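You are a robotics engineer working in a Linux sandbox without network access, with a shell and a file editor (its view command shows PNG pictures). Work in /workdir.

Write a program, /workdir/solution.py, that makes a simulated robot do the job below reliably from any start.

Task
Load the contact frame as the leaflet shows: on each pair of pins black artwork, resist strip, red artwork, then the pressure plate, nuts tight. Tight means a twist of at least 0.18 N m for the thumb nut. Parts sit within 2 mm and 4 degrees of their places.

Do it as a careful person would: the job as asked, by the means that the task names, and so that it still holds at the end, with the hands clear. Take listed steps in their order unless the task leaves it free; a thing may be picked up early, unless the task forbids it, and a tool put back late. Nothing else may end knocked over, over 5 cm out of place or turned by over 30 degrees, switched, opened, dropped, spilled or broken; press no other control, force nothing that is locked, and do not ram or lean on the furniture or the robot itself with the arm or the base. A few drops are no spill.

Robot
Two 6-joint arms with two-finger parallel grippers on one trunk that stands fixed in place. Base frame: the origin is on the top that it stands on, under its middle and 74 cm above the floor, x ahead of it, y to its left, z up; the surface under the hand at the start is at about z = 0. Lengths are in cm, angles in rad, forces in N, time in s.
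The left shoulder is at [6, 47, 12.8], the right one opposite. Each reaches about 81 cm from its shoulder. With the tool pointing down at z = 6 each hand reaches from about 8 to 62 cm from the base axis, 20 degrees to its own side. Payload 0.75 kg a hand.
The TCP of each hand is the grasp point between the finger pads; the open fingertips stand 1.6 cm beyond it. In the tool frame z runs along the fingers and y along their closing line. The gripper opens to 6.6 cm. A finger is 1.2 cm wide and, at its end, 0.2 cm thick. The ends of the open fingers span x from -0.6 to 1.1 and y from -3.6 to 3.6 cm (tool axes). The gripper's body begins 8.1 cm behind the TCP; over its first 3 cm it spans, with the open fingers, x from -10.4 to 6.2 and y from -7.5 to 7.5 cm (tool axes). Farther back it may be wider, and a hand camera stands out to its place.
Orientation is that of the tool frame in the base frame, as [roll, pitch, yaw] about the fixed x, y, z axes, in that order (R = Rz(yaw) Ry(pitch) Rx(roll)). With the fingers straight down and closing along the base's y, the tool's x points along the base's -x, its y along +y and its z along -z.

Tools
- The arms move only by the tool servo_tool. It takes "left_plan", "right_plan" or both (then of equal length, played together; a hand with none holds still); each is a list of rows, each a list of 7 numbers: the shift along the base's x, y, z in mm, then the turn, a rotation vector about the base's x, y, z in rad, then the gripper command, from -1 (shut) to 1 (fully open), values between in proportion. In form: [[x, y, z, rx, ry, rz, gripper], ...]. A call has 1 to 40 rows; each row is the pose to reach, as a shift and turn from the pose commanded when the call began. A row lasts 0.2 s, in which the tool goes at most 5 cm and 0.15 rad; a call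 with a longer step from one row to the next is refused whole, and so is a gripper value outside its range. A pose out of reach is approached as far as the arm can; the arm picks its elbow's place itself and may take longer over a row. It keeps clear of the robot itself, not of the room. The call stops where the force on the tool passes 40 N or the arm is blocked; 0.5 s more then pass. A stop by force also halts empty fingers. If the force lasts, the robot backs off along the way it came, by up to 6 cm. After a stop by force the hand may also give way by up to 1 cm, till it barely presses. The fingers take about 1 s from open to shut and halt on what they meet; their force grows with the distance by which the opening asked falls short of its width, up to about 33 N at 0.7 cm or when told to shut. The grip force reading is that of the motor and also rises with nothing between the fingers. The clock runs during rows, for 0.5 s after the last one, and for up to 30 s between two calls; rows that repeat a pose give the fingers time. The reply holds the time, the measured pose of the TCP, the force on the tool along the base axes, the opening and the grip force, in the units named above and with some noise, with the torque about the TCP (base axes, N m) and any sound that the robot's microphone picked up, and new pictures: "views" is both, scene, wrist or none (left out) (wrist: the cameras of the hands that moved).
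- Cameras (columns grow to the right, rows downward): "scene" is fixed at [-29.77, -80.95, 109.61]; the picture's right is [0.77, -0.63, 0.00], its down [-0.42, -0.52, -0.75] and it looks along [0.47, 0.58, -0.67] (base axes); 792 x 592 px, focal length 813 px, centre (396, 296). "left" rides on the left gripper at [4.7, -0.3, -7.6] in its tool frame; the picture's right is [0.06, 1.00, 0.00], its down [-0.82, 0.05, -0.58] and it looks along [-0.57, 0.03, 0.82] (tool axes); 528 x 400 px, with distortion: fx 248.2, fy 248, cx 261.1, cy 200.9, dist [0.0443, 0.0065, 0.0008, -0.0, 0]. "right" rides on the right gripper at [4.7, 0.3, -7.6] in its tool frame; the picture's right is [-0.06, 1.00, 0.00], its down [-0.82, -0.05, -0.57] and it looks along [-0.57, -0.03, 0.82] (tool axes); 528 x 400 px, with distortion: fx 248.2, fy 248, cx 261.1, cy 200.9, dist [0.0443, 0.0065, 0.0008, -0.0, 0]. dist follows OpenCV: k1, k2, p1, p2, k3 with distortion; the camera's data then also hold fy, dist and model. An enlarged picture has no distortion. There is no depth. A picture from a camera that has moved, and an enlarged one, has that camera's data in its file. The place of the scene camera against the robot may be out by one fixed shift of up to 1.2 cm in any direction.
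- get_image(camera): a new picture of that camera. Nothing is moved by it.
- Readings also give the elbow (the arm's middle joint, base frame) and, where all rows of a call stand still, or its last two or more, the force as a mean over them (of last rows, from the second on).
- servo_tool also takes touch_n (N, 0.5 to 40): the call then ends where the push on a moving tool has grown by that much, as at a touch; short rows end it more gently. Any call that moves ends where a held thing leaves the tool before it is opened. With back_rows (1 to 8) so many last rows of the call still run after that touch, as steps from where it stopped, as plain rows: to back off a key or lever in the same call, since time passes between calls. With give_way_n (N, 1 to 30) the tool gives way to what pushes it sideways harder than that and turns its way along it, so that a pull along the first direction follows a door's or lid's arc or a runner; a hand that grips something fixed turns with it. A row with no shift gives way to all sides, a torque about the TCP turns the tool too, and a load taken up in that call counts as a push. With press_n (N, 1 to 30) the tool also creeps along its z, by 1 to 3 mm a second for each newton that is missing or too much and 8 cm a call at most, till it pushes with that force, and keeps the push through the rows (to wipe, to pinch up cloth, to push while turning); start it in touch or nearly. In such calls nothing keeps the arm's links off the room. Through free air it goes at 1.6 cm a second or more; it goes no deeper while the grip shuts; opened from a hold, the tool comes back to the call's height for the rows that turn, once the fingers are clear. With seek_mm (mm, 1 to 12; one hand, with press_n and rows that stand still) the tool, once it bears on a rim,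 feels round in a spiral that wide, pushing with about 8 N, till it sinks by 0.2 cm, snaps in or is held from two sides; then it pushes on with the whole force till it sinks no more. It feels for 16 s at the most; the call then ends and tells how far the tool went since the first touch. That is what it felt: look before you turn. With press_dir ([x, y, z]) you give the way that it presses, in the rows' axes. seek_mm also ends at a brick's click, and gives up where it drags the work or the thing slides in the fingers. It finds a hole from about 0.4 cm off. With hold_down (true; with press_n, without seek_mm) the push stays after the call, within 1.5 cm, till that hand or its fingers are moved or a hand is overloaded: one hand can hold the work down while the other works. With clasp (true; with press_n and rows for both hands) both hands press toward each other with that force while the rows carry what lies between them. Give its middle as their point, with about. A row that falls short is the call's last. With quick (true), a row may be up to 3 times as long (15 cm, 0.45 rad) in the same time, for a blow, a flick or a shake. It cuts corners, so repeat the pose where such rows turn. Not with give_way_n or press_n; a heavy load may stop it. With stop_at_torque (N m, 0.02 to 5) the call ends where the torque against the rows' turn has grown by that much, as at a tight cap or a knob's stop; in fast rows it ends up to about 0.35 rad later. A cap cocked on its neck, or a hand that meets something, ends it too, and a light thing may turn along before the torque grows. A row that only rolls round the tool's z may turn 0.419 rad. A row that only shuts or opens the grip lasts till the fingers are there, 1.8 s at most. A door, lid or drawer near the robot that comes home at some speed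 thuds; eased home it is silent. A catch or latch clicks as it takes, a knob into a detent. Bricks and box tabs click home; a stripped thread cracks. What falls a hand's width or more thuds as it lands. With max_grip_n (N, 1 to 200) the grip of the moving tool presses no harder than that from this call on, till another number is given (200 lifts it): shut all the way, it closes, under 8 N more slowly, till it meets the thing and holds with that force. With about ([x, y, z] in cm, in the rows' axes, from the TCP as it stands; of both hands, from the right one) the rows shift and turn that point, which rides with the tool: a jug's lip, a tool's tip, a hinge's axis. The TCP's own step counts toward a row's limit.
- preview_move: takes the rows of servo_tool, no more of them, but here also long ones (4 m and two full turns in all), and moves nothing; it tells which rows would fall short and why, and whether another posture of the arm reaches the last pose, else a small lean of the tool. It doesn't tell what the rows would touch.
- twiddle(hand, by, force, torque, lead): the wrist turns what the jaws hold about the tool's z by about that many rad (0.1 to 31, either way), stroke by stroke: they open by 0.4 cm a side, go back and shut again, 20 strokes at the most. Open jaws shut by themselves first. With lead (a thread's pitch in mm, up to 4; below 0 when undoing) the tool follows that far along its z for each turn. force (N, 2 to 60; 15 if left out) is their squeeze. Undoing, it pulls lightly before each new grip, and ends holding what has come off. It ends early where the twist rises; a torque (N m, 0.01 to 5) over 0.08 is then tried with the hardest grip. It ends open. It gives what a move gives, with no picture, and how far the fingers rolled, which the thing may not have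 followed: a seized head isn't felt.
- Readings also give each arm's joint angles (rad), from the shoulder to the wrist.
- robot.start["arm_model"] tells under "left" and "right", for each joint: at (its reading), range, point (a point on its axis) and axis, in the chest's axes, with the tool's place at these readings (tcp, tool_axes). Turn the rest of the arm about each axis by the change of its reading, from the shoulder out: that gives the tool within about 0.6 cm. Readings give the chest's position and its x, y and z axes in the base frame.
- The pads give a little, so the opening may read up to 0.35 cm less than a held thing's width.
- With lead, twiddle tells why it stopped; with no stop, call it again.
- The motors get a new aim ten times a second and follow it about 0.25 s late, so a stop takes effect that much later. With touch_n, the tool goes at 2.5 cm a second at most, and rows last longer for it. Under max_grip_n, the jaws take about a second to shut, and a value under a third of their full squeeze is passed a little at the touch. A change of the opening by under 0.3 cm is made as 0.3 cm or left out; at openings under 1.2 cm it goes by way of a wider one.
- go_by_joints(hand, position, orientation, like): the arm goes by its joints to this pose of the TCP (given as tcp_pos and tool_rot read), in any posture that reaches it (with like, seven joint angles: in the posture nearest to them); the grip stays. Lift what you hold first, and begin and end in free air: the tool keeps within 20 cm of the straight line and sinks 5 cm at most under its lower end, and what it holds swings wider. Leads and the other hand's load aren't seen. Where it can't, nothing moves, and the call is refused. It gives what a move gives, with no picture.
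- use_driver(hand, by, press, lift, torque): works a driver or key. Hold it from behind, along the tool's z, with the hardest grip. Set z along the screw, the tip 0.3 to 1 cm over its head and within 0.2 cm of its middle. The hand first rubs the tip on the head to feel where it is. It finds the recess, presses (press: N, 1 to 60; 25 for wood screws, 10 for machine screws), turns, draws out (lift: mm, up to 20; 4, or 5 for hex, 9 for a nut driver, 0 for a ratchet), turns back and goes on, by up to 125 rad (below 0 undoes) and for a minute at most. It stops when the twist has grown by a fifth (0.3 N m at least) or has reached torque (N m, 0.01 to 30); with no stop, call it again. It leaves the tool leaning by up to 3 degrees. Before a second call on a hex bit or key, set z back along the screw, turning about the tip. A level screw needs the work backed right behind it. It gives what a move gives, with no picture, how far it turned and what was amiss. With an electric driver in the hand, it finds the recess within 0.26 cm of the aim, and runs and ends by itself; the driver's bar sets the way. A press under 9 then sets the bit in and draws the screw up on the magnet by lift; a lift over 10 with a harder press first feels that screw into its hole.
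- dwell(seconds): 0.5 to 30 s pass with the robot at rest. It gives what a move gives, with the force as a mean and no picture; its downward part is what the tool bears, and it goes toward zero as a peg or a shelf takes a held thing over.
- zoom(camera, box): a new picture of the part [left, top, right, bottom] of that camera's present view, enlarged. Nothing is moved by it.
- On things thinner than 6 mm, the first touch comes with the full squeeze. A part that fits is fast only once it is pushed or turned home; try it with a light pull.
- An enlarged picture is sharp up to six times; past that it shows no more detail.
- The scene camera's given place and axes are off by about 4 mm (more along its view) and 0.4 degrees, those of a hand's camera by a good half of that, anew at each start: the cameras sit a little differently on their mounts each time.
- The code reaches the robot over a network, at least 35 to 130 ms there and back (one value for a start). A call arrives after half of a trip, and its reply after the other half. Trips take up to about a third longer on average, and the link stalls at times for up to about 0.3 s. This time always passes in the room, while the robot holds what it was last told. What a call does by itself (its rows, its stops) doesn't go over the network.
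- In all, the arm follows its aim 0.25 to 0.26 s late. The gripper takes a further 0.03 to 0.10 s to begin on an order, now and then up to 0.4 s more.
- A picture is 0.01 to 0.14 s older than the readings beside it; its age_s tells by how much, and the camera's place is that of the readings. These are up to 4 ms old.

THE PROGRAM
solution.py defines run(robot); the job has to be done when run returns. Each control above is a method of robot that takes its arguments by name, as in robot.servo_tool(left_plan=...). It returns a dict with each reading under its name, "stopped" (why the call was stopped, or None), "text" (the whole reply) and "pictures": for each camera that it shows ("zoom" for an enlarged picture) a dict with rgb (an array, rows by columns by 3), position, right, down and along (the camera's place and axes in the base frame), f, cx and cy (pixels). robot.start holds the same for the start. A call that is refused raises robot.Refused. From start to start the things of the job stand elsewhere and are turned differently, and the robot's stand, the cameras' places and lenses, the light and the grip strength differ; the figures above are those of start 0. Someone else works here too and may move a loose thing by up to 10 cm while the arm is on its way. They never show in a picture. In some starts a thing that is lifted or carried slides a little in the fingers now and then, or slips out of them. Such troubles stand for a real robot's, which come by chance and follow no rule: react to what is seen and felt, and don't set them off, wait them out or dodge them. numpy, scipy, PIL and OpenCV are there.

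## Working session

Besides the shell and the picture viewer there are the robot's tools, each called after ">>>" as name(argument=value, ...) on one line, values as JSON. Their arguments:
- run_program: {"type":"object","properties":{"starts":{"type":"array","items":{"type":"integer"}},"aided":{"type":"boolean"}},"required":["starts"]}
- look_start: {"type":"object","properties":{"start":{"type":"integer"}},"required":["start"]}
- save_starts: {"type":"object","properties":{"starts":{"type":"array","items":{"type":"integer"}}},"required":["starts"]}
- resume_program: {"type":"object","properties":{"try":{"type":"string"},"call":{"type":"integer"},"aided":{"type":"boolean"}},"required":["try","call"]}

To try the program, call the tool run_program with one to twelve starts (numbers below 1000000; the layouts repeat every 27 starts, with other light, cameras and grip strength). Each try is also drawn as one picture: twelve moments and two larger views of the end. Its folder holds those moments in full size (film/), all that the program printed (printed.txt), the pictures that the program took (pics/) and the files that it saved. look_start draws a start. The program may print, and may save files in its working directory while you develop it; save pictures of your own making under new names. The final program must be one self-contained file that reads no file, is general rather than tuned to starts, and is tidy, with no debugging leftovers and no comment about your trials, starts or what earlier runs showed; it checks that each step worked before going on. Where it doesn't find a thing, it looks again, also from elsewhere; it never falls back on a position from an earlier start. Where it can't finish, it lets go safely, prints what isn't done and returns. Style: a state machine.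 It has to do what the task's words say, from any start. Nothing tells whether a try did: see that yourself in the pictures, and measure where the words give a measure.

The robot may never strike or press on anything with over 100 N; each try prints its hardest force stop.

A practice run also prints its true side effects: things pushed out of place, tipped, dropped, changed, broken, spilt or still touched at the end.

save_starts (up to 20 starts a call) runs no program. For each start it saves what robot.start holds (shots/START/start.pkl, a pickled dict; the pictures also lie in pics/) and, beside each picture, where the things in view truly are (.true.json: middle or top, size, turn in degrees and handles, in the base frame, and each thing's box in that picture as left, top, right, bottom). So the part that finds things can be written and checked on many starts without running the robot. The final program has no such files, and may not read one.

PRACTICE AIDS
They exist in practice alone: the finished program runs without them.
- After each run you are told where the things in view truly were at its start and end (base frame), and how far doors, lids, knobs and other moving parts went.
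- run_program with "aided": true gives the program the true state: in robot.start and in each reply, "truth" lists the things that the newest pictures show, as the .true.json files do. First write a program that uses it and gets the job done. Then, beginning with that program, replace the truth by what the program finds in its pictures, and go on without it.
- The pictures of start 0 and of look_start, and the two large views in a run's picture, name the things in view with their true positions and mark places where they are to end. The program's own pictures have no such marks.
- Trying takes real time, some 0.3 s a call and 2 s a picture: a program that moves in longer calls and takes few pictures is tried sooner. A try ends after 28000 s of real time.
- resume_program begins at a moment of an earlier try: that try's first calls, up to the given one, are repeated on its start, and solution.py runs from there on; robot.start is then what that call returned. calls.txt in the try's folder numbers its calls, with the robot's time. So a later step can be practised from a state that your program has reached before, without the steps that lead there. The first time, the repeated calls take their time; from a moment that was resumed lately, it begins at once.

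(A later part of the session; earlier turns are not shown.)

```bash
cd /workdir; cat src/60_hand.py
```

```text
# ---------------------------------------------------------------------------
# What a hand can do at the bench
# ---------------------------------------------------------------------------

NUT_IN_HAND = np.array([0.05, 0.0, 1.62])   # the point of the fingers that a nut is turned about
STROKE = 2.65                               # the wrist rolls from this angle to its opposite
SEATING_TWIST, TIGHT_TWIST = 0.12, 0.18     # N m
AMPLE_TWIST, MOST_TWIST = 0.26, 0.42        # what is aimed at, and what is not to be passed
TWIST_DOUBT = 0.05                          # what the wrist's friction may add to a reading


@dataclass
class Choice:
    """A pose that the hand could take, with its cost and what it stands for."""
    cost: float
    T: np.ndarray
    meaning: object = None


class Hand(Arm):
    def __init__(self, robot, side, bench):
        super().__init__(robot, side)
        self.bench = bench
        self.load = None    # the thing that it holds, with its pose in tool axes
        self.variety = 0.0  # how far it strays from the cheapest pose, so as not to repeat what has failed
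        self.random = np.random.default_rng(0)

    @property
    def calibrated(self):
        return len(self.calibration.sightings) >= 5

    def park(self):
        self.travel(fingertips_at(np.r_[self.chain.shoulder[:2] + (26, 0), 22], 0.0))

    # ----- choosing poses

    def rated(self, choices, opening, part=None):
        """The choices that the arm can reach and leave again, the cheapest first."""
        rated = []
        for choice in choices:
            postures = [self.posture(T) for T in (choice.T, shift(z=3) @ choice.T)]
            if all(q is not None for q in postures) and self.posture(self.raised(choice.T)) is not None:
                cost = choice.cost + self.variety * self.random.random() + max(map(self.chain.strain, postures))
                cost += self.bench.crowding(choice.T, opening, part) if cost < np.inf else 0.0
                cost += 3 * sum(norm(pose_gap(choice.T, T) / (3, 3, 3, 0.3, 0.3, 0.6)) < 1 for T in self.shunned)
                rated += [Choice(cost, choice.T, choice.meaning)] if cost < np.inf else []
        return sorted(rated, key=lambda choice: choice.cost)

    def first_allowed(self, choices):
        return next((choice for choice in choices[:50] if self.may_travel(choice.T)), None)

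    def grasps(self, part):
        """Ways to take a part; each stands for the tool's pose in the part's axes."""
        kind, choices = part.kind, []
        for (rank, (back, lean)), tilt, angle in product(enumerate(kind.holds), kind.tilts, kind.turns):
            over = turn(Z_AXIS, angle) @ shift(-back)
            drop = kind.width / 2 * np.sin(abs(tilt) * DEG)
            room = (part.T @ over)[2, 3]
            if not tilt or room > 1:
                hold = (over @ shift(z=max(kind.tips - drop, -room)) @ turn(X_AXIS, tilt * DEG)
                        @ fingertips_at(np.zeros(3), 0.0, lean * DEG))
                choices.append(Choice(0.6 * rank + abs(tilt) / 8, part.T @ hold, hold))
        return self.rated(choices, kind.opening, part)

    def viewpoints(self, point, distances, leans, headings=ANY_WAY[::2]):
        """Poses from which the camera has a point in view, at these distances and leans (degrees)."""
        return self.rated([Choice(abs(lean - 15) / 15, self.view_pose(point, distance, heading, lean * DEG))
                           for distance, lean, heading in product(distances, leans, headings)], FULL_OPENING)

    # ----- seeing

    def see(self):
        return self.mask_load(self.look())

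    def mask_load(self, view):
        view.blockers = [solid.placed(inv(self.calibration.mount)) for solid in self.load.solids] if self.load else []
        return view

    def fit(self, view, thing, T, freedom, reach):
        """Fits a thing expected at T in the camera, with an enlarged picture if it is small."""
        views = [view]
        if thing.kind.round:
            views.append(self.zoom(view, apply(T, thing.shape.edges(inv(T)[:3, 3]).at)))
        offsets = product(*[(-1.5 * reach, 0, 1.5 * reach) if play >= reach else (0,) for play in freedom[:3]])
        return best_fit(views, thing.shape, T, freedom, reach, [shift(*offset) for offset in offsets if any(offset)])

    def sight(self, thing, freedom, reach, view=None, support=0.55):
        """Checks that a thing is about where it is believed to be, and returns the fit."""
        kind, view = thing.kind, view or self.see()
        fit = self.fit(view, thing, inv(self.camera) @ thing.T, freedom, reach)
        plain = fit.support > 0.8 or kind.round or kind is FRAME
        if not (fit.confirms(0.02 if kind is FRAME else 0.15, support)
                and (plain or colour_of(view, thing.shape, fit.T) is kind.colour)):
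            raise NotSeen(thing)
        return fit

    def track(self, part, closeness=1.0):
        """Corrects the pose of a loose part; closeness scales how far off it may be."""
        fit = self.sight(part, closeness * np.array(part.kind.play), 0.15 + 0.55 * closeness, support=0.6)
        T = at_rest(part.kind, self.camera, fit)
        if apply(T, part.kind.marks)[:, 2].min() < -0.6:
            raise NotSeen(part)
        part.T = T

    def views_of(self, point, distance, leans, count=1, headings=ANY_WAY[::2]):
        """Goes to so many views of a point, each from another side, and yields them."""
        choices = self.viewpoints(point, (distance,), leans, headings)
        for _ in range(count):
            choice = self.first_allowed(choices)
            if choice is None:
                return
            choices = [other for other in choices if abs(wrap(yaw_of(other.T) - yaw_of(choice.T))) > 1.3]
            self.grip = self.grip if self.load else 1.0
            self.travel(choice.T)
            yield self.see()

    def lookouts(self, near, area, looks):
        """Goes to high views, first so many of a place and then of the area round it, and yields them."""
        grid = [area + (x, y, 0) for x, y in product((-17, 0, 17), (-24, 0, 24))]
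        grid = sorted((point for point in grid if norm(point - near) > 5), key=lambda point: norm(point - near))
        for point, count in [(near, looks)] + [(point, 1) for point in grid] + [(point, 3) for point in grid]:
            for view in self.views_of(point, 32, (15, 30, -5, -25), count):
                yield view, self.camera

    def track_frame(self, view, play, reach):
        """Corrects the pose of the frame, which lies flat but may have slid by about play."""
        frame = self.bench.frame
        frame.T = flat_pose(*frame.at[:2], 0.0, yaw_of(frame.T))
        frame.T = self.camera @ self.sight(frame, (play, play, 0.04, 0.0015, 0.0015, play / 12), reach, view).T

    def sight_frame(self):
        """Corrects the frame's pose from a view above it."""
        self.track_frame(next(self.views_of(self.bench.frame.at + 3 * Z_AXIS, 22, (15, 0)), None), 0.7, 0.7)

    def views_of_seat(self, seat):
        """Views of a seat from several sides; a small part's height shows only at a slant."""
        distance, leans = (17, (-5, -15)) if seat.kind.round else (22 if seat.kind is PLATE else 17, (15, 0))
        return self.views_of(self.bench.seated(seat).at + Z_AXIS, distance, leans, 3)

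    def sees_seated(self, seat, rest, view):
        """Whether a view shows the seat's part in its place, or no more than rest above it."""
        part, kind = self.bench.seated(seat), seat.kind
        freedom = (0.05, 0.05, 0.3, 0.02, 0.02, 0.001) if kind.round else (0.3, 0.3, 0.3, 0.02, 0.03, 0.05)
        try:
            fit = self.sight(Thing(kind, shift(z=rest) @ part.T, part.shape), freedom, 0.4, view, kind.support - 0.17)
        except NotSeen:
            return False
        if kind is RESIST and is_partly_dark(view, part.shape, fit.T):   # these are the black artwork's edges
            return False
        found = self.camera @ fit.T
        gaps = apply(found, kind.marks) - apply(part.T, kind.marks)
        return bool(np.abs(gaps[:, :2]).max() < 0.25 and tilt_of(found) < 6 * DEG
                    and -0.4 < gaps[:, 2].max() < rest + 0.35)

    def calibrate(self, thing, count, leans):
        """Learns the arm's true kinematics from views of a thing, each chosen to teach the most."""
        model, aim = self.calibration, thing.at + 2 * Z_AXIS
        choices = self.viewpoints(aim, (16, 22, 30), leans)
        for _ in range(count + 4):
            if len(model.sightings) >= count:
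                break
            for choice in choices:
                expected = inv(choice.T @ model.mount) @ thing.T
                choice.meaning = (-model.gain(self.posture(choice.T), expected) if model.sightings
                                  else choice.cost - norm(expected[:3, 3]))
            choice = self.first_allowed(sorted(choices, key=lambda choice: choice.meaning))
            if choice is None:
                break
            self.travel(choice.T)
            self.learn_from(thing)
            choices = [other for other in choices if other is not choice and self.posture(other.T) is not None]
        if not self.calibrated:
            raise NotSeen(thing)

    def learn_from(self, thing):
        view, T = self.see(), inv(self.camera) @ thing.T
        doubt = self.calibration.doubt(self.q, T)[:3].max()
        if doubt > 0.15:
            fits = Overhead(view, self.camera, thing.at, thing.kind.size + 2 + 3 * doubt).find(thing, shown=0.3)
            T = min((fit.T for fit in fits), key=lambda found: norm((found - T)[:3, 3]), default=T)
        fit = self.fit(view, thing, T, (2, 2, 2, 0.15, 0.15, 1), 0.5)
        if fit.confirms(0.3):
            self.calibration.learn(self.q, fit, thing.T)

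    # ----- taking and putting

    def holds(self, kind):
        return -0.45 < self.opening - kind.width < 0.45

    def take_hold(self, part, hold):
        """Shuts the fingers on a part, with the tool at pose hold in the part's axes. Returns its pose in tool axes."""
        kind = part.kind
        over = kind.height - kind.tips + 0.8
        self.grip = 2 * kind.opening / FULL_OPENING - 1
        self.travel(self.raised(shift(z=over) @ part.T @ hold))
        self.track(part)
        self.go(shift(z=over) @ part.T @ hold)
        self.track(part, 0.25)
        grasp = part.T @ hold
        grazes = apply(grasp, hand_outline(kind.opening)[0])[:, 2].min() < 0.2
        try:
            self.settle(shift(z=over - 0.4) @ grasp, sideways=0.15, vertical=0.5)
            self.settle(grasp, sideways=0.15, vertical=0.2, touching=grazes)
        except Stopped:
            self.shunned.append(grasp)
            raise
        in_hand = inv(self.tool) @ part.T
        in_hand[1, 3] = 0.0
        self.set_fingers(0, kind.force)
        if not self.holds(kind):
            raise Trouble(f"the fingers closed to {self.opening} cm on the {kind.name}")
        self.bench.forget(part)
        return in_hand

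    def pick(self, part, hold):
        """Takes a part and lifts it clear."""
        self.load = Thing(part.kind, self.take_hold(part, hold), HeldPin() if part.kind is PIN else None)
        if part.at[2] == Berth.top:
            self.bench.note(Thing(BERTH, shift(z=-Berth.top) @ part.T))
        for height in (0.6, 1.6, 3.0):
            self.go(shift(z=height) @ self.bench.drawn_clear(part) @ hold, touching=height < 2)
        self.measure(0.4)

    def drag(self, part, hold, way):
        """Takes hold of a part, slides it this way with whatever it stands in, and lets go."""
        self.take_hold(part, hold)
        self.go(pose(way) @ self.tool, touching=True)
        self.set_fingers(part.kind.opening)
        self.go(self.lifted(self.tool, 3))

    def slide(self, part, length):
        """Presses the shut fingers onto a strip near its leading end, and slides it along its length."""
        way, choices = length * part.T[:3, 0] * (1, 1, 0), []
        for aside, heading, lean in product((0, -1.2, 1.2), ANY_WAY[::2], (0, 20)):
            x, y, z = apply(part.T, (np.sign(length) * 3.5, aside, part.kind.height))
            T = fingertips_at((x, y, max(z, Frame.base)), heading, lean * DEG)
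            gap = min(self.bench.gap_to_posts(pose(share * way) @ T, 0.0, part) for share in np.linspace(0, 1, 9))
            if gap > 0.3 and self.posture(pose(way - Z_AXIS) @ T) is not None:
                choices.append(Choice(abs(aside) / 2 + 1 / gap, shift(z=1.2) @ T))
        choice = self.first_allowed(self.rated(choices, 0.0, part))
        if choice is None:
            raise Trouble(f"the {part.kind.name} at {part.at.round(1)} cannot be reached")
        self.set_fingers(0, part.kind.force)
        self.travel(choice.T)
        for depth in np.arange(1, 10) * 0.5:
            pressed = shift(z=-depth) @ choice.T
            self.go(pressed, touching=True)
            if self.tool[2, 3] > pressed[2, 3] + 0.4:
                break
        self.go(pose(way) @ pressed, touching=True)
        self.go(self.lifted(self.tool, 3), touching=True)

    def measure(self, reach=0.3):
        """Finds how the load sits between the fingers, and returns the picture."""
        load, view = self.load, self.look()
        if not self.holds(load.kind):
            raise Trouble(f"the {load.kind.name} has left the fingers")
        T = inv(self.calibration.mount) @ load.T
        views = [copy.copy(view)]
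        freedom = (0.2, 0.1, 0.1, 0.03, 0.06, 0.03)
        if load.kind.round:
            views.append(self.zoom(view, apply(T, load.shape.edges(inv(T)[:3, 3]).at)))
            freedom = (0.1, 0.1, 0.04, 0.04, 0.04, 0.001)
            for each in views:
                each.free = np.ones_like(each.free)
        pads = inv(load.T) @ shift(z=1.2)
        slips = [pads @ shift(x, 0, z) @ turn(Y_AXIS, angle * DEG) @ inv(pads)
                 for x, z, angle in product((-0.5, 0, 0.5), (0, 0.5), (-12, -5, 0, 5, 12))]
        fit = best_fit(views, load.shape, T, freedom, reach, slips, sure=0.58 if load.kind is PIN else 0.8)
        if fit.support < 0.45:
            raise Trouble(f"the {load.kind.name} is not seen between the fingers")
        load.T = self.calibration.mount @ fit.T
        return self.mask_load(view)

    def best_turn(self, T, height):
        """The cheapest of the equivalent turns with which the load can be brought to a height over T."""
        kind = self.load.kind
        turns = [turn(Z_AXIS, angle) for angle in kind.turns]
        choices = [Choice(0.0, T @ shift(z=height) @ each @ inv(self.load.T), each) for each in turns]
        return self.first_allowed(self.rated(choices, kind.width + 1.2))

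    def release(self):
        self.set_fingers(self.load.kind.width + 1.2)
        self.load = None
        self.go(self.lifted(self.tool, 3))

    def set_down(self, T):
        """Lays the load on the bench at pose T."""
        def goal(height):
            return shift(z=height) @ T @ inv(self.load.T)
        kind, low = self.load.kind, max(0.08, 0.08 - apply(inv(self.load.T), FINGERTIP)[2])
        self.travel(goal(low + 2))
        self.measure()
        self.settle(goal(low + 0.8), sideways=0.2, vertical=0.2)
        self.dip(1.0, FINGERTIP)
        self.release()
        self.bench.note(Thing(kind, T))

    def insert(self, seat):
        """Brings the load onto its hole, pins or studs, and lets go only once it has gone in."""
        frame, load, kind = self.bench.frame, self.load, seat.kind
        choice = self.best_turn(frame.T @ shift(*seat.at), seat.let_go)
        if choice is None:
            raise Trouble(f"the {kind.name} cannot be brought to its place as it is held")

        def goal(height):
            return frame.T @ shift(*seat.at) @ shift(z=height) @ choice.meaning @ inv(load.T)

        def height_over_entry():
            marks = apply(load.T, kind.marks)
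            return (apply(self.tool, marks) - apply(goal(seat.entry), marks))[:, 2]

        self.travel(goal(seat.entry + 6))
        self.track_frame(self.measure(), 0.3, 0.5)
        bearing = self.random.uniform(0, 2 * np.pi)
        for attempt in range(6):
            self.go(goal(seat.entry + 0.7), touching=attempt > 0)
            self.track_frame(self.measure(), 0.05, 0.25)
            marks = apply(load.T, kind.marks)
            middle = marks.mean(0)
            slope = self.dip_slope(middle)
            aside = rot(Z_AXIS * (bearing + 2.4 * attempt)) @ X_AXIS * 0.04 * max(attempt - 1, 0)
            lead = pose(0.22 * slope / slope[2] * (1, 1, 0) + aside)
            self.settle(lead @ goal(seat.entry + 0.2), marks, 0.07, 0.1)
            self.dip(height_over_entry().mean() + (0.8 if kind.round else 0.55), middle)
            if height_over_entry().max() > -0.35:
                self.dip(height_over_entry().mean() + 0.8, middle, wiggle=0.05)
            if not kind.round:
                self.measure()
            if height_over_entry().max() < -0.25 and self.miss(goal(0.0), apply(load.T, kind.marks))[0] < 0.6:
                break
        else:
            raise Trouble(f"the {kind.name} does not go into its place")
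        height = seat.entry + height_over_entry().mean()
        while height > seat.let_go + 0.01:
            height = max(height - 0.6, seat.let_go)
            self.go(goal(height), touching=True)
        self.release()

    # ----- screwing

    def over_nut(self, nut, height=0.0, roll=None):
        """The upright tool pose that grips a nut, at the wrist's present roll or at this one."""
        def upright(heading):
            R = hand_axes(heading)
            return pose(nut.at + (0, 0, NUT.tips + height) - R @ NUT_IN_HAND, R)
        if roll is None:
            return upright(yaw_of(self.tool) + np.pi)
        q = self.posture(upright(0.0))
        if q is None:
            raise Trouble(f"the thumb nut at {nut.at.round(1)} cannot be reached from above")
        return upright((roll - q[5]) * self.chain.forward(q)[1][5, 2])

    def knurl(self, view, nut):
        """How the ribs of the gripped nut are turned against the hand, up to a whole number of ribs."""
        angles = np.arange(8 * Nut.ribs) * np.pi / 4 / Nut.ribs
        rim = np.c_[1.26 * np.cos(angles), 1.26 * np.sin(angles), np.full(len(angles), Nut.top)]
        close = self.zoom(view, apply(nut.T, rim))
        close.free[:] = 1
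        nut.T = fit_shape([close], nut.shape, nut.T, (0.1, 0.1, 0.1, 0.005, 0.005, 0.001), 0.25).T
        green = close.sample(close.pixels(apply(nut.T, rim))[None])[0, :, 1]
        return np.angle(green @ np.exp(1j * Nut.ribs * angles)) / Nut.ribs

    def tighten(self, nut):
        """Turns the gripped nut on in short steps for as long as it resists.

        Returns the greatest twist felt once the nut is very tight, the fingers slide round on it, or the hand
        begins to drag the frame; None where the nut turns freely or the stroke is used up.
        """
        view, held, rib = self.see(), Thing(NUT, inv(self.camera) @ nut.T), 2 * np.pi / Nut.ribs
        phase, slid, width, lowest = self.knurl(view, held), 0.0, self.opening, self.tool[2, 3] - 0.12
        twists_felt, places = [], []
        while self.q[5] > 0.2 - STROKE:
            self.roll(self.q[5] - 0.4 * rib, press=self.tool[2, 3] > lowest)
            before, phase = phase, self.knurl(view, held)
            slid += wrap(phase - before - 0.2 * rib, rib) + 0.2 * rib
            nut.T = self.camera @ held.T
            twists_felt.append(self.twist)
            places.append(apply(self.tool, NUT_IN_HAND)[:2])
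            strayed = norm(places[-1] - places[-8:][0])
            if slid > 1.1 * rib or strayed > 0.16 or self.opening < width - 0.1 or self.twist > MOST_TWIST:
                return max(twists_felt)
            if len(twists_felt) >= 3 and max(twists_felt[-3:]) < SEATING_TWIST and slid < 0.5 * rib:
                break
        return None

    def screw(self, seat, gap_left=None):
        """Turns a nut down, stroke by stroke, till about this gap is left under it, or till it is tight.

        Returns the angle of the longest stroke.
        """
        nut = self.bench.seated(seat)
        nut.T = shift(z=seat.let_go / 2) @ nut.T
        self.grip = 2 * NUT.opening / FULL_OPENING - 1
        self.travel(self.over_nut(nut, 3.0, STROKE))
        nut.T = self.camera @ self.sight(nut, (0.5, 0.5, 0.4, 0.005, 0.005, 0.001), 0.6).T
        self.go(self.over_nut(nut))
        twists_felt, longest = [], 0.0
        for _ in range(24):
            begin = STROKE - 0.175 * len(twists_felt)   # how well the pads bite depends on where they meet the ribs
            self.roll(begin)
            nut.T = self.camera @ self.sight(nut, (0.3, 0.3, 0.15, 0.005, 0.005, 0.001), 0.5).T
            gap = nut.at[2] - seat.at[2]
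            to_go = np.inf if gap_left is None else 2 * np.pi * (gap - gap_left) / Nut.pitch
            if to_go < 2:
                break
            self.settle(self.over_nut(nut), (NUT_IN_HAND,), 0.07, 0.15)
            self.set_fingers(0, 200)
            if not self.holds(NUT):
                raise Trouble("the fingers missed the nut")
            twist = self.tighten(nut) if gap_left is None and gap < 0.2 else None
            if twist is None:
                self.roll(max(self.q[5] - to_go, -STROKE), press=True, stop_at_torque=SEATING_TWIST)
                if not self.holds(NUT):
                    raise Trouble("the fingers slid off the nut")
                nut.T[:2, 3] = apply(self.tool, NUT_IN_HAND)[:2]
            else:
                twists_felt.append(twist - TWIST_DOUBT)
                seat.twist = max(twists_felt)
            longest = max(longest, begin - self.q[5])
            self.set_fingers(NUT.opening)
            if twists_felt and (seat.twist > AMPLE_TWIST or len(twists_felt) >= (3 if seat.twist > TIGHT_TWIST else 6)):
                break
        else:
            raise Trouble("the nut does not come tight")
        self.go(shift(z=3) @ self.tool)
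        return longest
```

```bash
cd /workdir; awk -F'[][]' '$2>=330 && $2<=400' runs/089_start177/log.txt | grep -v preview | cut -c1-210 | head -80
```

```text
[331]    fit d071 Strip s1.00 v1.00 d11 [ 0.   -0.    0.03] [-0.06  0.18 -0.01]
[331]    settle miss 0.06 0.38
[332]    settle miss 0.03 0.03
[333]    set_fingers (0, 15.0) -> 4.96 tips[49.83 43.21  0.87]
[338]    fit d072 Strip s0.99 v0.90 d10 [-0.02 -0.    0.12] [-0.19  0.13  0.31]
[338] PLACE t=391 left ('resist strip', (0, 5.0, 2.6999999999999997)) 
[339]    first_allowed left n2 k0 cost1.2 tips[29.3 23.4  2.9] head-1 lean20
[341] REPLY stopped in row 9 (left hand): the held thing left the tool; the commanded pose is now the measured one []
[341] RECOVER t=396 left ('resist strip', (0, 5.0, 2.6999999999999997)) 
[341] TROUBLE the left hand stopped: stopped in row 9 (left hand): the held thing left the tool; the commanded pose is now the measured one
[343]    set_fingers (1.5, None) -> 1.5 tips[38.95 32.76  9.5 ]
[343] FIND_PART t=398 left ('resist strip', (0, 5.0, 2.6999999999999997)) 
[344]    first_allowed left n38 k0 cost0.2 tips[40.6 31.3 22. ] head30 lean15
[347]    things resist strip(43.1,35.2,1.40|-32)
[347] PICK t=404 left ('resist strip', (0, 5.0, 2.6999999999999997)) resist strip(43.1,35.2,1.40|-32)
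[348]    first_allowed left n17 k0 cost1.6 tips[41.4 36.2  1. ] head-32 lean20
[351]    fit d073 Strip s1.00 v1.00 d18 [ 0.01 -0.05  0.28] [ 0.13 -0.75  0.21]
[354]    fit d074 Strip s1.00 v1.00 d12 [-0.07 -0.02  0.3 ] [ 0.03 -0.47 -0.1 ]
[354]    settle miss 0.05 0.42
[357]    settle RAISED the left hand is held off [42.1 35.7  2.4]
[357]       go [ 0.06 -0.04  0.86] dq[  1.2 -17.5  -5.4  -1.2  16.2  17.8] lead[ -2.1  29.1   8.   -1.7 -20.4 -19.8] q[ 0.32  0.44  1.67 -0.05  1.37 -0.18]
[357]       go [ 0.09 -0.03  0.81] dq[  3.1 -17.8  -3.5  -5.6  12.1  18.7] lead[ -8.6  39.5   8.8   9.5 -25.4 -34.1] q[ 0.32  0.44  1.67 -0.05  1.36 -0.18]
[357]       go [ 0.13 -0.02  0.78] dq[  2.2 -17.7  -2.9  -5.3   9.1  18.4] lead[ -9.9  47.9   9.5  12.3 -28.3 -40.9] q[ 0.32  0.44  1.67 -0.05  1.36 -0.18]
[357] RECOVER t=417 left ('resist strip', (0, 5.0, 2.6999999999999997)) resist strip(43.1,35.1,1.40|-31)
[357] TROUBLE the left hand is held off [42.1 35.7  2.4]
[359] FIND_PART t=420 left ('resist strip', (0, 5.0, 2.6999999999999997)) 
[360]    first_allowed left n38 k0 cost0.3 tips[43.4 34.9 22. ] head30 lean15
[364]    things resist strip(43.3,35.1,1.40|-31)
[364] PICK t=425 left ('resist strip', (0, 5.0, 2.6999999999999997)) resist strip(43.3,35.1,1.40|-31)
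[365]    first_allowed left n16 k0 cost3.6 tips[41.5 36.2  1. ] head149 lean20
[368]    fit d075 Strip s1.00 v0.87 d18 [-0.01 -0.01  0.29] [ 0.25 -0.2   0.05]
[371]    fit d076 Strip s0.99 v0.65 d11 [-0.04  0.03  0.28] [-0.03 -0.15  0.05]
[371]    settle miss 0.06 0.40
[374]    settle RAISED the left hand is held off [40.8 36.6  2.4]
[374]       go [ 0.34 -0.04  0.87] dq[  0.8 -20.9  -5.1  -8.7   4.5   3.4] lead[  0.7  27.3  32.6  33.9 -52.  -33.8] q[0.2  0.05 2.28 0.28 0.47 2.6 ]
[374]       go [ 0.4  -0.05  0.85] dq[  1.3 -21.2  -1.7  -6.7  -5.2   0.2] lead[ -6.2  39.6  31.7  38.1 -44.7 -33.5] q[0.2  0.05 2.28 0.28 0.46 2.59]
[374]       go [ 0.43 -0.05  0.85] dq[ -2.4 -19.9  -2.7   6.7  -3.8 -15.7] lead[ -3.3  48.8  33.   28.2 -32.9 -16.4] q[0.2  0.05 2.28 0.29 0.46 2.58]
[374] RECOVER t=442 left ('resist strip', (0, 5.0, 2.6999999999999997)) resist strip(43.3,35.1,1.40|-31)
[374] TROUBLE the left hand is held off [40.8 36.6  2.4]
[376] FIND_PART t=444 left ('resist strip', (0, 5.0, 2.6999999999999997)) 
[377]    first_allowed left n38 k0 cost0.4 tips[42.9 35.  22. ] head-90 lean15
[381]    things resist strip(43.2,35.1,1.40|-31)
[382]    first_allowed left n21 k0 cost0.7 tips[43.6 35.1 22. ] head60 lean15
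[385]    things resist strip(43.2,35.1,1.40|-31)
[386]    first_allowed left n4 k0 cost1.1 tips[43.1 35.5 22. ] head-180 lean15
[389]    things resist strip(43.3,35.1,1.40|-31)
[390]    first_allowed left n33 k0 cost0.5 tips[48.6 42.4 22. ] head60 lean15
[393]    things resist strip(43.2,35.1,1.40|-31)
[394]    first_allowed left n40 k0 cost0.3 tips[31.2 42.1 22. ] head-30 lean15
[397]    things resist strip(43.4,35.1,1.40|-31)
[398]    first_allowed left n18 k0 cost0.7 tips[48.5 18.7 22. ] head120 lean15
```

```bash
cd /workdir; awk -F'[][]' '$2>=570 && $2<=620' runs/089_start177/log.txt | grep -v preview | cut -c1-210 | head -50; echo; echo ======; awk -F'[][]' '$2>=585 && $2<=625' runs/089_start170/log.txt | grep -v preview | cut -c1-210 | head -50
```

```text
[570]    first_allowed left n14 k0 cost1.7 tips[40.5 -8.8  1. ] head77 lean30
[574]    fit d086 Strip s0.93 v1.00 d18 [ 0.    0.11 -0.1 ] [-0.68  0.06 -0.63]
[577]    fit d087 Strip s0.91 v1.00 d11 [-0.    0.03 -0.03] [-0.27  0.24 -0.01]
[578]    settle miss 0.13 0.33
[579]    settle miss 0.13 0.13
[580]    set_fingers (0, 15.0) -> 4.95 tips[40.18 -8.72  0.75]
[582] REPLY stopped in row 1 (left hand): the held thing left the tool; the commanded pose is now the measured one []
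[582] RECOVER t=901 left ('red artwork', (0, -5.0, 2.9)) red artwork(40.8,-6.9,1.40|76)
[582] TROUBLE the left hand stopped: stopped in row 1 (left hand): the held thing left the tool; the commanded pose is now the measured one
[584]    set_fingers (1.56, None) -> 1.56 tips[40.33 -9.06  3.4 ]
[585] FIND_PART t=904 left ('red artwork', (0, -5.0, 2.9)) 
[586]    first_allowed left n5 k0 cost1.6 tips[35.9 -3.7 21.2] head150 lean30
[590]    things red artwork(40.9,-7.0,1.40|76)
[590] PICK t=916 left ('red artwork', (0, -5.0, 2.9)) red artwork(40.9,-7.0,1.40|76)
[591]    first_allowed left n14 k0 cost2.5 tips[40.4 -8.9  1. ] head76 lean30
[594]    fit d088 Strip s0.93 v1.00 d18 [-0.02  0.02 -0.12] [-1.2   0.21  0.14]
[597]    fit d089 Strip s0.90 v1.00 d11 [ 0.05 -0.03 -0.04] [-0.23  0.11  0.02]
[598]    settle miss 0.04 0.09
[599]    settle miss 0.12 0.07
[600]    set_fingers (0, 15.0) -> 4.95 tips[40.36 -8.85  0.76]
[600]    RISE [-0.11 -0.04 -0.31] sides [ 0.73  1.15  0.3   1.24 -0.1  -1.22] fric [ 3.  19.8  8.1  2.9  4.8  3.1]
[605]    fit d090 Strip s0.87 v0.89 d10 [ 0.08 -0.    0.27] [-1.05 -0.22  0.08]
[605] PLACE t=940 left ('red artwork', (0, -5.0, 2.9)) 
[606]    first_allowed left n2 k0 cost1.1 tips[29.3 13.4  3. ] head1 lean30
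[610]    fit d091 Strip s0.81 v0.89 d10 [ 0.01 -0.01 -0.01] [0.46 0.38 0.03]
[610]    fit d092 Frame s0.90 v0.21 d21 [-0.05  0.01 -0.01] [-0.02 -0.04  0.1 ]
[613]    fit d093 Strip s0.72 v0.89 d10 [-0.01 -0.01  0.05] [-0.1  -0.61 -0.01]
[613]    fit d094 Frame s0.91 v0.20 d16 [0.   0.03 0.02] [ 0.01 -0.03  0.05]
[615]    settle miss 0.03 0.04
[616]    dip 0.77 mark[[-5.7, -4.89, 4.3], [5.49, -4.9, 4.1]]
[617]    dip 0.40 mark[[-5.77, -4.84, 3.96], [5.43, -4.86, 3.71]]
[619]    fit d095 Strip s0.72 v0.89 d10 [ 0.01  0.   -0.04] [0.12 0.6  0.03]

======
[585]    set_fingers (0, 20.0) -> 2.48 tips[ 41.07 -14.2    0.4 ]
[591]    fit d123 Nut s0.85 v1.00 d10 [-0.03  0.03 -0.04] [ 0.53  0.66 -0.  ]
[591] PLACE t=665 left ('thumb nut', (0, 10.0, 4.0)) 
[592]    first_allowed left n19 k0 cost0.4 tips[31.4 29.5  5. ] head-0 lean-36
[597]    fit d124 Nut s0.81 v1.00 d10 [-0.12  0.17 -0.18] [ 1.79  1.32 -0.  ]
[597]    fit d125 Frame s0.78 v0.43 d21 [ 0.14 -0.12 -0.01] [ 0.04  0.01 -0.16]
[601]    fit d126 Nut s0.87 v1.00 d10 [ 0.1  -0.11 -0.06] [-0.02 -0.52 -0.  ]
[601]    fit d127 Frame s0.48 v0.11 d17 [0.01 0.03 0.01] [0.   0.   0.04]
[601]    sight RAISED the contact frame is not seen at [31.7 19.4  0. ]
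[601] RECOVER t=676 left ('thumb nut', (0, 10.0, 4.0)) 
[601] TROUBLE the contact frame is not seen at [31.7 19.4  0. ]
[602] FIND_FRAME t=678 left ('thumb nut', (0, 10.0, 4.0)) 
[603]    first_allowed left n35 k0 cost0.1 tips[31.5 19.7 22.2] head-90 lean15
[607] PLACE t=685 left ('thumb nut', (0, 10.0, 4.0)) 
[608]    first_allowed left n19 k0 cost0.4 tips[31.6 29.6  5.3] head-75 lean-38
[612]    fit d128 Nut s0.80 v1.00 d10 [ 0.03 -0.05 -0.04] [-0.24 -0.12  0.  ]
[612]    fit d129 Frame s0.86 v0.66 d25 [-0.   -0.02  0.02] [ 0.02 -0.01 -0.34]
[616]    fit d130 Nut s0.88 v1.00 d10 [ 0.02 -0.03 -0.01] [-0.06 -0.05 -0.  ]
[616]    fit d131 Frame s0.82 v0.51 d22 [0.02 0.08 0.01] [-0.01  0.08  0.08]
[617]    settle miss 0.03 0.02
[618]    dip 1.02 mark[[-0.02, 9.88, 4.94]]
[620]    set_fingers (3.75, None) -> 3.76 tips[31.65 29.76  5.47]
[621] CHECK t=700 left ('thumb nut', (0, 10.0, 4.0)) 
[624]    fit d132 Nut s0.96 v1.00 d12 [-0.03  0.04  0.03] [-0.51 -0.09 -0.  ]
[624]    sight nut at [31.68 29.58  4.64]
[624] SCREW t=701 left  
[625]    first_allowed left n22 k0 cost0.0 tips[31.8 19.2 15.3] head-60 lean15
```

```bash
cd /workdir; awk -F'[][]' '$2>=398 && $2<=520' runs/089_start177/log.txt | grep -v preview | grep -v first_allowed | cut -c1-190 | head -70; ls runs/089_start177 | grep -v '^d[0-9]' | head
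```

```text
[401]    things resist strip(43.2,35.3,1.40|-31)
[402]    things resist strip(43.4,35.4,1.40|-32) resist strip(32.0,14.1,1.40|-1)
[406]    things resist strip(31.3,13.4,2.49|-0)
[422]    things resist strip(31.2,13.4,2.68|-0)
[426]    things resist strip(31.3,13.4,2.60|-0)
[431]    things resist strip(43.2,35.1,1.40|-31)
[435]    things resist strip(43.2,35.0,1.40|-31)
[439]    things resist strip(43.2,35.1,1.40|-31)
[443]    things resist strip(43.4,35.1,1.40|-31)
[447]    things resist strip(43.4,35.1,1.40|-31)
[451]    things resist strip(43.4,35.0,1.40|-31)
[452]    things resist strip(43.4,35.4,1.40|-32) resist strip(32.0,14.1,1.40|-1)
[456]    things resist strip(30.4,13.2,1.40|-0)
[460]    things resist strip(43.2,35.3,1.40|-31) resist strip(30.5,13.2,1.40|-0)
[464]    things resist strip(31.3,13.4,2.64|-0)
[468]    things resist strip(31.2,13.4,2.56|0)
[472]    things resist strip(43.4,35.3,1.40|-31)
[476]    things resist strip(31.3,13.4,2.65|-0)
[477]    things resist strip(32.0,14.1,1.40|-1)
[486]    things resist strip(43.5,35.1,1.40|-31)
[498]    things resist strip(43.5,35.3,1.40|-31)
[503]    things resist strip(32.0,14.1,1.40|-1)
[511]    things resist strip(31.2,13.4,2.56|1)
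[516]    things resist strip(31.2,13.4,2.71|-0)
calls.txt
col.txt
film
film.png
log.txt
pics
printed.txt
solution.py
```

```bash
cd /workdir; cat src/50_bench.py; cat src/33_kinds.py
```

```text
# ---------------------------------------------------------------------------
# What is known about the bench
# ---------------------------------------------------------------------------


def hand_outline(opening):
    """Points on the fingers and on the gripper's body, in tool axes."""
    fingers = [(x, side * (opening / 2 + out), z) for side in (-1, 1)
               for z, out, xs in ((1.62, 0.3, (-0.3, 1.0)), (1.05, 0.5, (-0.4, 1.1)), (0.3, 0.8, (-0.5, 1.3)),
                                  (-1.0, 1.4, (-0.7, 1.7)), (-4.0, 2.7, (-1.2, 2.6))) for x in xs]
    body = [(x, side * y, z) for side in (-1, 1)
            for x, y, z in ((2.5, 7.5, -8.1), (-2.5, 7.5, -8.1), (2.5, 4, -8.1), (-2.5, 4, -8.1), (6.2, 2.3, -7.6),
                            (-6.5, 2.5, -8.1), (-10.4, 2.5, -8.1), (-10.4, 0, -8.1), (-10.4, 2.5, -13))]
    return np.array(fingers), np.array(body)


def finger_gaps(points, opening):
    """Roughly how far each point (tool axes) is from the room that the fingers need to shut from this opening."""
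    x, out, back = points[:, 0], np.abs(points[:, 1]) - opening / 2, 1.62 - points[:, 2]
    sides = np.array([np.maximum(-0.3 - 0.16 * back - x, x - 1.0 - 0.28 * back),
                      np.maximum(-0.8 - out, 0.92 * (out - 0.3 - 0.42 * back)), -back])
    return np.linalg.norm(np.maximum(sides, 0), axis=0) + np.minimum(sides.max(0), 0)


class Bench:
    """The frame with its seats, and the things round it."""
    ROBOT = ([rod((0, 0), 5.5, (0, 7)), rod((0, 0), 2.5, (0, 60))]
             + [rod((6, y), radius, (0, top)) for y in (-47, 47) for radius, top in ((9, 1), (6, 9))])

    def __init__(self):
        self.seats = seats_in_order()
        self.frame = Thing(FRAME, np.eye(4), Frame(self.seats))
        self.things = []
        self.failed = []    # finds that came to nothing

    def seated(self, seat):
        """The seat's part as it is meant to sit."""
        return Thing(seat.kind, self.frame.T @ shift(*seat.at), seat.shape)

    def loose(self, kind):
        return [thing for thing in self.things if thing.kind is kind]

    def needed(self, kind):
        """How many loose things of a kind there have to be."""
        return (kind in (LEAFLET, HOLDER)) + sum(seat.kind is kind and not seat.filled for seat in self.seats)

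    def lacking(self, spread=2.0):
        """The kinds of which too few are known with less than this spread."""
        kinds = dict.fromkeys([LEAFLET] + [seat.kind for seat in self.seats])
        return [kind for kind in kinds if sum(thing.spread < spread for thing in self.loose(kind)) < self.needed(kind)]

    def is_mistaken(self, thing):
        """Whether a find is really a part already seated, a bit of the frame, the holder or the leaflet's print."""
        on_frame = np.all(np.abs(apply(inv(self.frame.T), thing.at)[:2]) < Frame.half)
        if thing.kind.round and on_frame and thing.at[2] < Frame.base / 2:
            return True
        if thing.kind is BLACK and any(norm((holder.at - thing.at)[:2]) < 3 for holder in self.loose(HOLDER)):
            return True
        reach = 0.25 * thing.kind.size + 1.2
        for seat in self.seats:
            lookalike = seat.kind is thing.kind if seat.filled else (seat.kind, thing.kind) == (BLACK, RESIST)
            if lookalike and norm((self.seated(seat).at - thing.at)[:2]) < reach:
                return True
        places = [apply(inv(leaflet.T), thing.at) for leaflet in self.loose(LEAFLET)]
        return thing.kind is not LEAFLET and any(x > 0 and abs(y) < 21 + x / 2 for x, y, _ in places)

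    def note(self, thing):
        """Keeps a find, unless the same thing has been seen better before."""
        thing.spread += sum(map(thing.is_twin_of, self.failed))
        twins = list(filter(thing.is_twin_of, self.things))
        if all(thing.spread <= twin.spread for twin in twins):
            kept = [other for other in self.things if other not in twins] + [thing]
            self.things = [other for other in kept if not self.is_mistaken(other)]

    def note_finds(self, finds):
        """Notes what a view shows, and keeps no more things of a kind than there are: the surest."""
        for thing in finds:
            self.note(thing)
        for kind in {thing.kind for thing in finds}:
            for surplus in sorted(self.loose(kind), key=lambda thing: thing.spread)[self.needed(kind):]:
                self.forget(surplus)

    def forget(self, thing):
        self.things = [other for other in self.things if other is not thing]

    def doubt(self, part):
        """Drops a find, with the holder's other pins if it is a pin, and trusts later finds in its place less."""
        self.failed.append(part)
        self.things = [other for other in self.things
                       if other is not part and not (part.kind is PIN and other.kind in (PIN, HOLDER))]

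    def solids(self, but=None):
        return [solid for thing in self.things + [self.frame] if thing is not but for solid in thing.solids]

    def gaps(self, points, but=None):
        """How far each point is from the nearest known thing."""
        return np.min([solid.distance(points) for solid in self.solids(but) + self.ROBOT], axis=0)

    def gap_to_posts(self, T, opening, part):
        """How near the fingers of a hand at T come to a pin, stud or nut as they shut on a part."""
        posts = [solid for solid in self.solids(but=part) if solid.round]
        axes = [apply(inv(T) @ post.T, np.outer(np.linspace(-1, 1, 7), post.half[2] * Z_AXIS)) for post in posts]
        return min(finger_gaps(axis, opening).min() - post.half[0] - 0.1 for post, axis in zip(posts, axes))

    def crowding(self, T, opening, part=None):
        """A cost that grows as a hand at T comes near to things other than the part that it is to take.

        It is infinite where the hand would hit one.
        """
        fingers, body = (apply(T, points) for points in hand_outline(opening))
        gaps = self.gaps(np.vstack([fingers, body]), but=part)
        finger_gap, body_gap = gaps[:len(fingers)].min(), min(gaps[len(fingers):].min(), body[:, 2].min())
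        if part:
            finger_gap = min(finger_gap, self.gap_to_posts(T, opening, part))
        if finger_gap < -0.3 or body_gap < 1.0:
            return np.inf
        return 2 * max(0, 1 - finger_gap / 0.8) ** 2 + 4 * max(0, 1 - body_gap / 3) ** 2

    def drawn_clear(self, part):
        """A part's pose; for a strip between the beds, drawn out from under the strips that overhang them."""
        x, y, z = apply(inv(self.frame.T), part.at)
        between_beds = part.kind in STRIPS and abs(x) < 14 and abs(y) < 2.5 and z < Frame.top - 0.6
        return pose((np.sign(x) * 14 - x) * between_beds * self.frame.T[:3, 0]) @ part.T

    def free_places(self, kind, near):
        """Where a part could be laid: a strip on an empty berth, else any part on bare bench, the nearest first."""
        outline = kind.shape.edges(1000 * Z_AXIS).at[::4] * (1, 1, 0)
        if Berth.top in kind.rests:
            for berth in sorted(self.loose(BERTH), key=lambda berth: norm(berth.at - self.frame.at)):
                if all(thing.kind is BERTH or norm((thing.at - berth.at)[:2]) > 6.5 for thing in self.things):
                    yield shift(z=Berth.top) @ berth.T
        spots = [self.frame.at[:2] + offset for offset in product(range(-16, 21, 2), range(-32, 33, 2))]
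        for spot, yaw in product(sorted(spots, key=lambda spot: norm(spot - near[:2])),
                                 (0.0,) if kind.round else (np.pi / 2, 0.0)):
            T = flat_pose(*spot, 0.0, yaw)
            points = apply(T, outline)
            if points[:, 0].min() > 14 and self.gaps(points + 0.4 * Z_AXIS).min() > 2.5:
                yield T
# ---------------------------------------------------------------------------
# The kinds of thing, how each is found and taken, and where it goes on the frame
# ---------------------------------------------------------------------------

TWO_WAYS = (0.0, np.pi)
ANY_WAY = tuple(np.arange(24) * np.pi / 12)
FULL_OPENING = 6.6


@dataclass(eq=False)
class Kind:
    name: str
    shape: object
    size: float                 # from its middle to its farthest edge
    colour: tuple = None
    levels: tuple = ()          # heights above the bench at which its edges are sought
    swing: float = np.pi / 2    # how far it is turned either way in that search
    match: float = 0.5          # the least share of its edges that a find must match
    support: float = 0.78       # the least share that must be confirmed once it is fitted
    rests: tuple = (0.0,)       # heights at which it may lie, the likeliest first
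    play: tuple = (1, 1, 1, 0.06, 0.06, 0.3)    # how far off it may be at a first look
    height: float = 0.0
    marks: tuple = ((0, 0, 0),)     # the points that have to meet their holes, pins or studs
    turns: tuple = TWO_WAYS     # turns about its upright that leave it the same
    holds: tuple = ()           # ways to take it, best first: cm off its middle, degrees of lean
    tilts: tuple = (0,)         # degrees by which the hand may also lean sideways on it
    tips: float = 0.0           # height on the part to which the fingertips go
    width: float = 0.0          # what the fingers close on
    opening: float = FULL_OPENING
    force: float = 200.0

    @property
    def round(self):
        return self.turns is ANY_WAY


def strip_kind(name, colour, shape, support):
    return Kind(name, shape, 7.2, colour, levels=(1.0,), support=support, rests=(Berth.top, 0.0), height=shape.top,
                marks=tuple((x, 0, 0) for x in shape.holes), tips=-0.4, width=5.0, force=15.0,
                holds=((2, 20), (2, 30), (-2, 20), (-2, 30), (-5.2, 30), (-5.2, 36)), tilts=(0, -8, 8))


BLACK = strip_kind("black artwork", DARK, Strip(DARK, 0.3, (6.7, 2.45), 0.55), 0.78)
RESIST = strip_kind("resist strip", BRIGHT, Strip(EITHER, 0.2, (6.75, 2.5), 0.45), 0.88)
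RED_FILM = strip_kind("red artwork", RED, Strip(RED, 0.3, (6.7, 2.45), 0.55), 0.78)
STRIPS = (BLACK, RESIST, RED_FILM)
PIN = Kind("register pin", Pin(1.0), Pin.radius, BRIGHT, rests=(Holder.sockets[0][2],),
           play=(1, 1, 0.05, 0.005, 0.005, 0.001), height=Pin.length, turns=ANY_WAY,
           holds=((0, 12), (0, 22), (0, 0), (0, 32)), tips=1.6, width=0.8, opening=2.8)
PLATE = Kind("pressure plate", Plate(), 12.5, DARK, levels=(0.0, Plate.top), height=Plate.handle_top,
             marks=tuple((0, y, 0) for y in Frame.studs),
             holds=((0, 15), (0, 25), (0, 0)), tips=1.3, width=1.4, opening=4.0)
NUT = Kind("thumb nut", Nut(), Nut.radius, BRIGHT, levels=(Nut.top,), swing=0.0, match=0.72,
           play=(1, 1, 1, 0.02, 0.02, 0.001), height=Nut.top, turns=ANY_WAY,
           holds=((0.1, 0), (0.1, 15), (0.1, 28), (0.1, -20), (0.1, -35)),
           tips=0.5, width=2.55, opening=4.8, force=20.0)
FRAME = Kind("contact frame", Frame(), 14.4, BRIGHT, levels=(Frame.base, Frame.top), support=0.7)
HOLDER = Kind("pin holder", Holder(), 7.9, DARK, levels=(0.0, Holder.top), match=0.7)
LEAFLET = Kind("leaflet", Leaflet(), 21.0, BRIGHT, levels=(0.3,), swing=0.5, match=0.6, support=0.85,
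               play=(1, 3, 0.1, 0.01, 0.01, 0.3))
BERTH = Kind("strip rack", Berth(), 5.0)


@dataclass(eq=False)
class Thing:
    kind: Kind
    T: np.ndarray
    shape: object = None
    spread: float = 0.0     # how uncertain its place was when it was found

    def __post_init__(self):
        self.shape = self.shape or self.kind.shape

    @property
    def at(self):
        return self.T[:3, 3]

    @property
    def solids(self):
        return [solid.placed(self.T) for solid in self.shape.solids]

    def is_twin_of(self, other):
        return other.kind is self.kind and norm((other.at - self.at)[:2]) < 0.5 * self.kind.size + 1.5


@dataclass(eq=False)
class Seat:
    """A part's place in the frame's axes."""
    kind: Kind
    at: tuple
    entry: float    # how far above that place it first meets its hole, pins or studs
    let_go: float   # how far above that place the fingers open
    tried: bool = False     # whether a part has been let go over it
    filled: bool = False
    twist: float = 0.0  # what a nut on it has been felt to withstand, in N m

    def __post_init__(self):
        self.shape = Pin(self.entry) if self.kind is PIN else self.kind.shape


def seats_in_order():
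    pin_top, level = Frame.sockets[0][2] + Pin.length, Frame.top
    seats = [Seat(PIN, at, Frame.top - at[2], 0.15) for at in Frame.sockets]
    for kind in STRIPS:
        seats += [Seat(kind, (0, y, level), pin_top - level, 0.7) for y in Frame.beds]
        level += kind.height
    seats.append(Seat(PLATE, (0, 0, level), Frame.stud_top - level, 0.0))
    level += Plate.top
    return seats + [Seat(NUT, (0, y, level), Frame.stud_top - level, 0.6) for y in Frame.studs]
```

```bash
cd /workdir; awk -F'[][]' '$2>=520 && $2<=572' runs/089_start177/log.txt | grep -v preview | grep -v first_allowed | cut -c1-190 | head -50; cat runs/089_start177/printed.txt | tail -12
```

```text
[524]    things resist strip(31.3,13.4,2.63|-1)
[529]    things resist strip(32.0,14.1,1.40|-0)
[529] PICK t=828 left ('resist strip', (0, 5.0, 2.6999999999999997)) resist strip(43.4,35.0,1.40|-31)
[534]    fit d077 Strip s1.00 v1.00 d18 [-0.14  0.03  0.29] [0.52 0.19 0.02]
[537]    fit d078 Strip s1.00 v1.00 d12 [0.02 0.02 0.33] [0.27 0.1  0.03]
[537]    settle miss 0.10 0.14
[545]    settle miss 0.14 0.25
[545]       go [0.12 0.02 0.29] dq[-1.  -6.4 -1.3 -1.1  0.5 -4.6] lead[  3.5  11.8  28.4  17.2 -52.3 -22.1] q[0.24 0.15 2.14 0.22 0.52 2.68]
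[545]       go [0.15 0.02 0.28] dq[-0.4 -6.5  0.2 -2.3 -3.8  3.1] lead[  3.5  15.4  27.8  24.1 -45.8 -21. ] q[0.24 0.15 2.14 0.22 0.51 2.69]
[545]       go [0.13 0.01 0.26] dq[ 1.3 -6.3  0.3 -8.2 -3.6  2.2] lead[  0.5  18.8  23.6  31.7 -38.9 -27.3] q[0.24 0.15 2.14 0.22 0.51 2.69]
[545]       go [0.13 0.01 0.25] dq[ 1.1 -5.3 -1.2 -8.3 -1.5  2.2] lead[ -4.   20.4  24.7  36.  -38.5 -28.5] q[0.24 0.15 2.14 0.22 0.51 2.69]
[545]       go [0.14 0.01 0.27] dq[ -3.1  -5.4  -1.4   7.8   0.  -11.5] lead[ -0.5  22.4  29.3  23.1 -39.4 -15.9] q[0.24 0.15 2.14 0.23 0.51 2.68]
[545]       go [0.12 0.01 0.26] dq[-1.2 -5.3 -1.5  0.9  0.2 -8.5] lead[  3.5  24.5  30.3  19.6 -42.1  -6.7] q[0.24 0.15 2.14 0.23 0.51 2.68]
[545]       go [0.14 0.01 0.25] dq[-0.8 -5.2 -1.  -1.1 -1.5 -6.5] lead[  3.8  26.3  30.5  20.9 -40.6  -5.1] q[0.24 0.15 2.14 0.22 0.51 2.68]
[545]       go [0.14 0.01 0.25] dq[-0.4 -5.1 -1.2 -2.2 -1.5  0.2] lead[  3.8  28.   31.1  27.7 -38.   -9.2] q[0.24 0.15 2.14 0.22 0.51 2.69]
[546]    set_fingers (0, 15.0) -> 4.95 tips[45.15 34.19  1.58]
[551]    fit d079 Strip s0.98 v0.91 d10 [ 0.22  0.01 -0.03] [-0.18  0.27 -0.68]
[551] PLACE t=865 left ('resist strip', (0, 5.0, 2.6999999999999997)) 
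[556]    fit d080 Strip s0.94 v0.91 d10 [ 0.01  0.02 -0.  ] [-0.25  0.09  0.02]
[556]    fit d081 Frame s0.91 v0.26 d21 [-0.04 -0.07 -0.03] [ 0.02 -0.01  0.02]
[559]    fit d082 Strip s0.96 v0.91 d10 [ 0.04 -0.01 -0.04] [ 0.04  0.75 -0.05]
[559]    fit d083 Frame s0.92 v0.11 d16 [ 0.02  0.03 -0.01] [ 0.   -0.01 -0.01]
[560]    settle miss 0.06 0.02
[561]    dip 0.75 mark[[5.49, 5.0, 4.01], [-5.71, 5.0, 4.22]]
[563]    fit d084 Strip s0.91 v0.91 d10 [ 0.01 -0.01 -0.02] [ 0.04  0.17 -0.02]
[566]    set_fingers (6.2, None) -> 6.23 tips[29.49 23.41  3.36]
[567] CHECK t=884 left ('resist strip', (0, 5.0, 2.6999999999999997)) 
[569]    fit d085 Strip s0.89 v1.00 d14 [-0.07  0.   -0.07] [ 0.28 -1.22  0.23]
[569] FIND_PART t=885 left ('red artwork', (0, -5.0, 2.9)) 
[569] PICK t=885 left ('red artwork', (0, -5.0, 2.9)) red artwork(41.0,-6.9,1.40|77)
PLACE: the left hand stopped: stopped in row 9 (left hand): the held thing left the tool; the commanded pose is now the measured one
PICK: the left hand is held off [42.1 35.7  2.4]
PICK: the left hand is held off [40.8 36.6  2.4]
PICK: the left hand stopped: stopped in row 1 (left hand): the held thing left the tool; the commanded pose is now the measured one
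The contact frame is loaded and its nuts are tight.
cpu 204 [np.float64(0.39), np.float64(0.28)]
```

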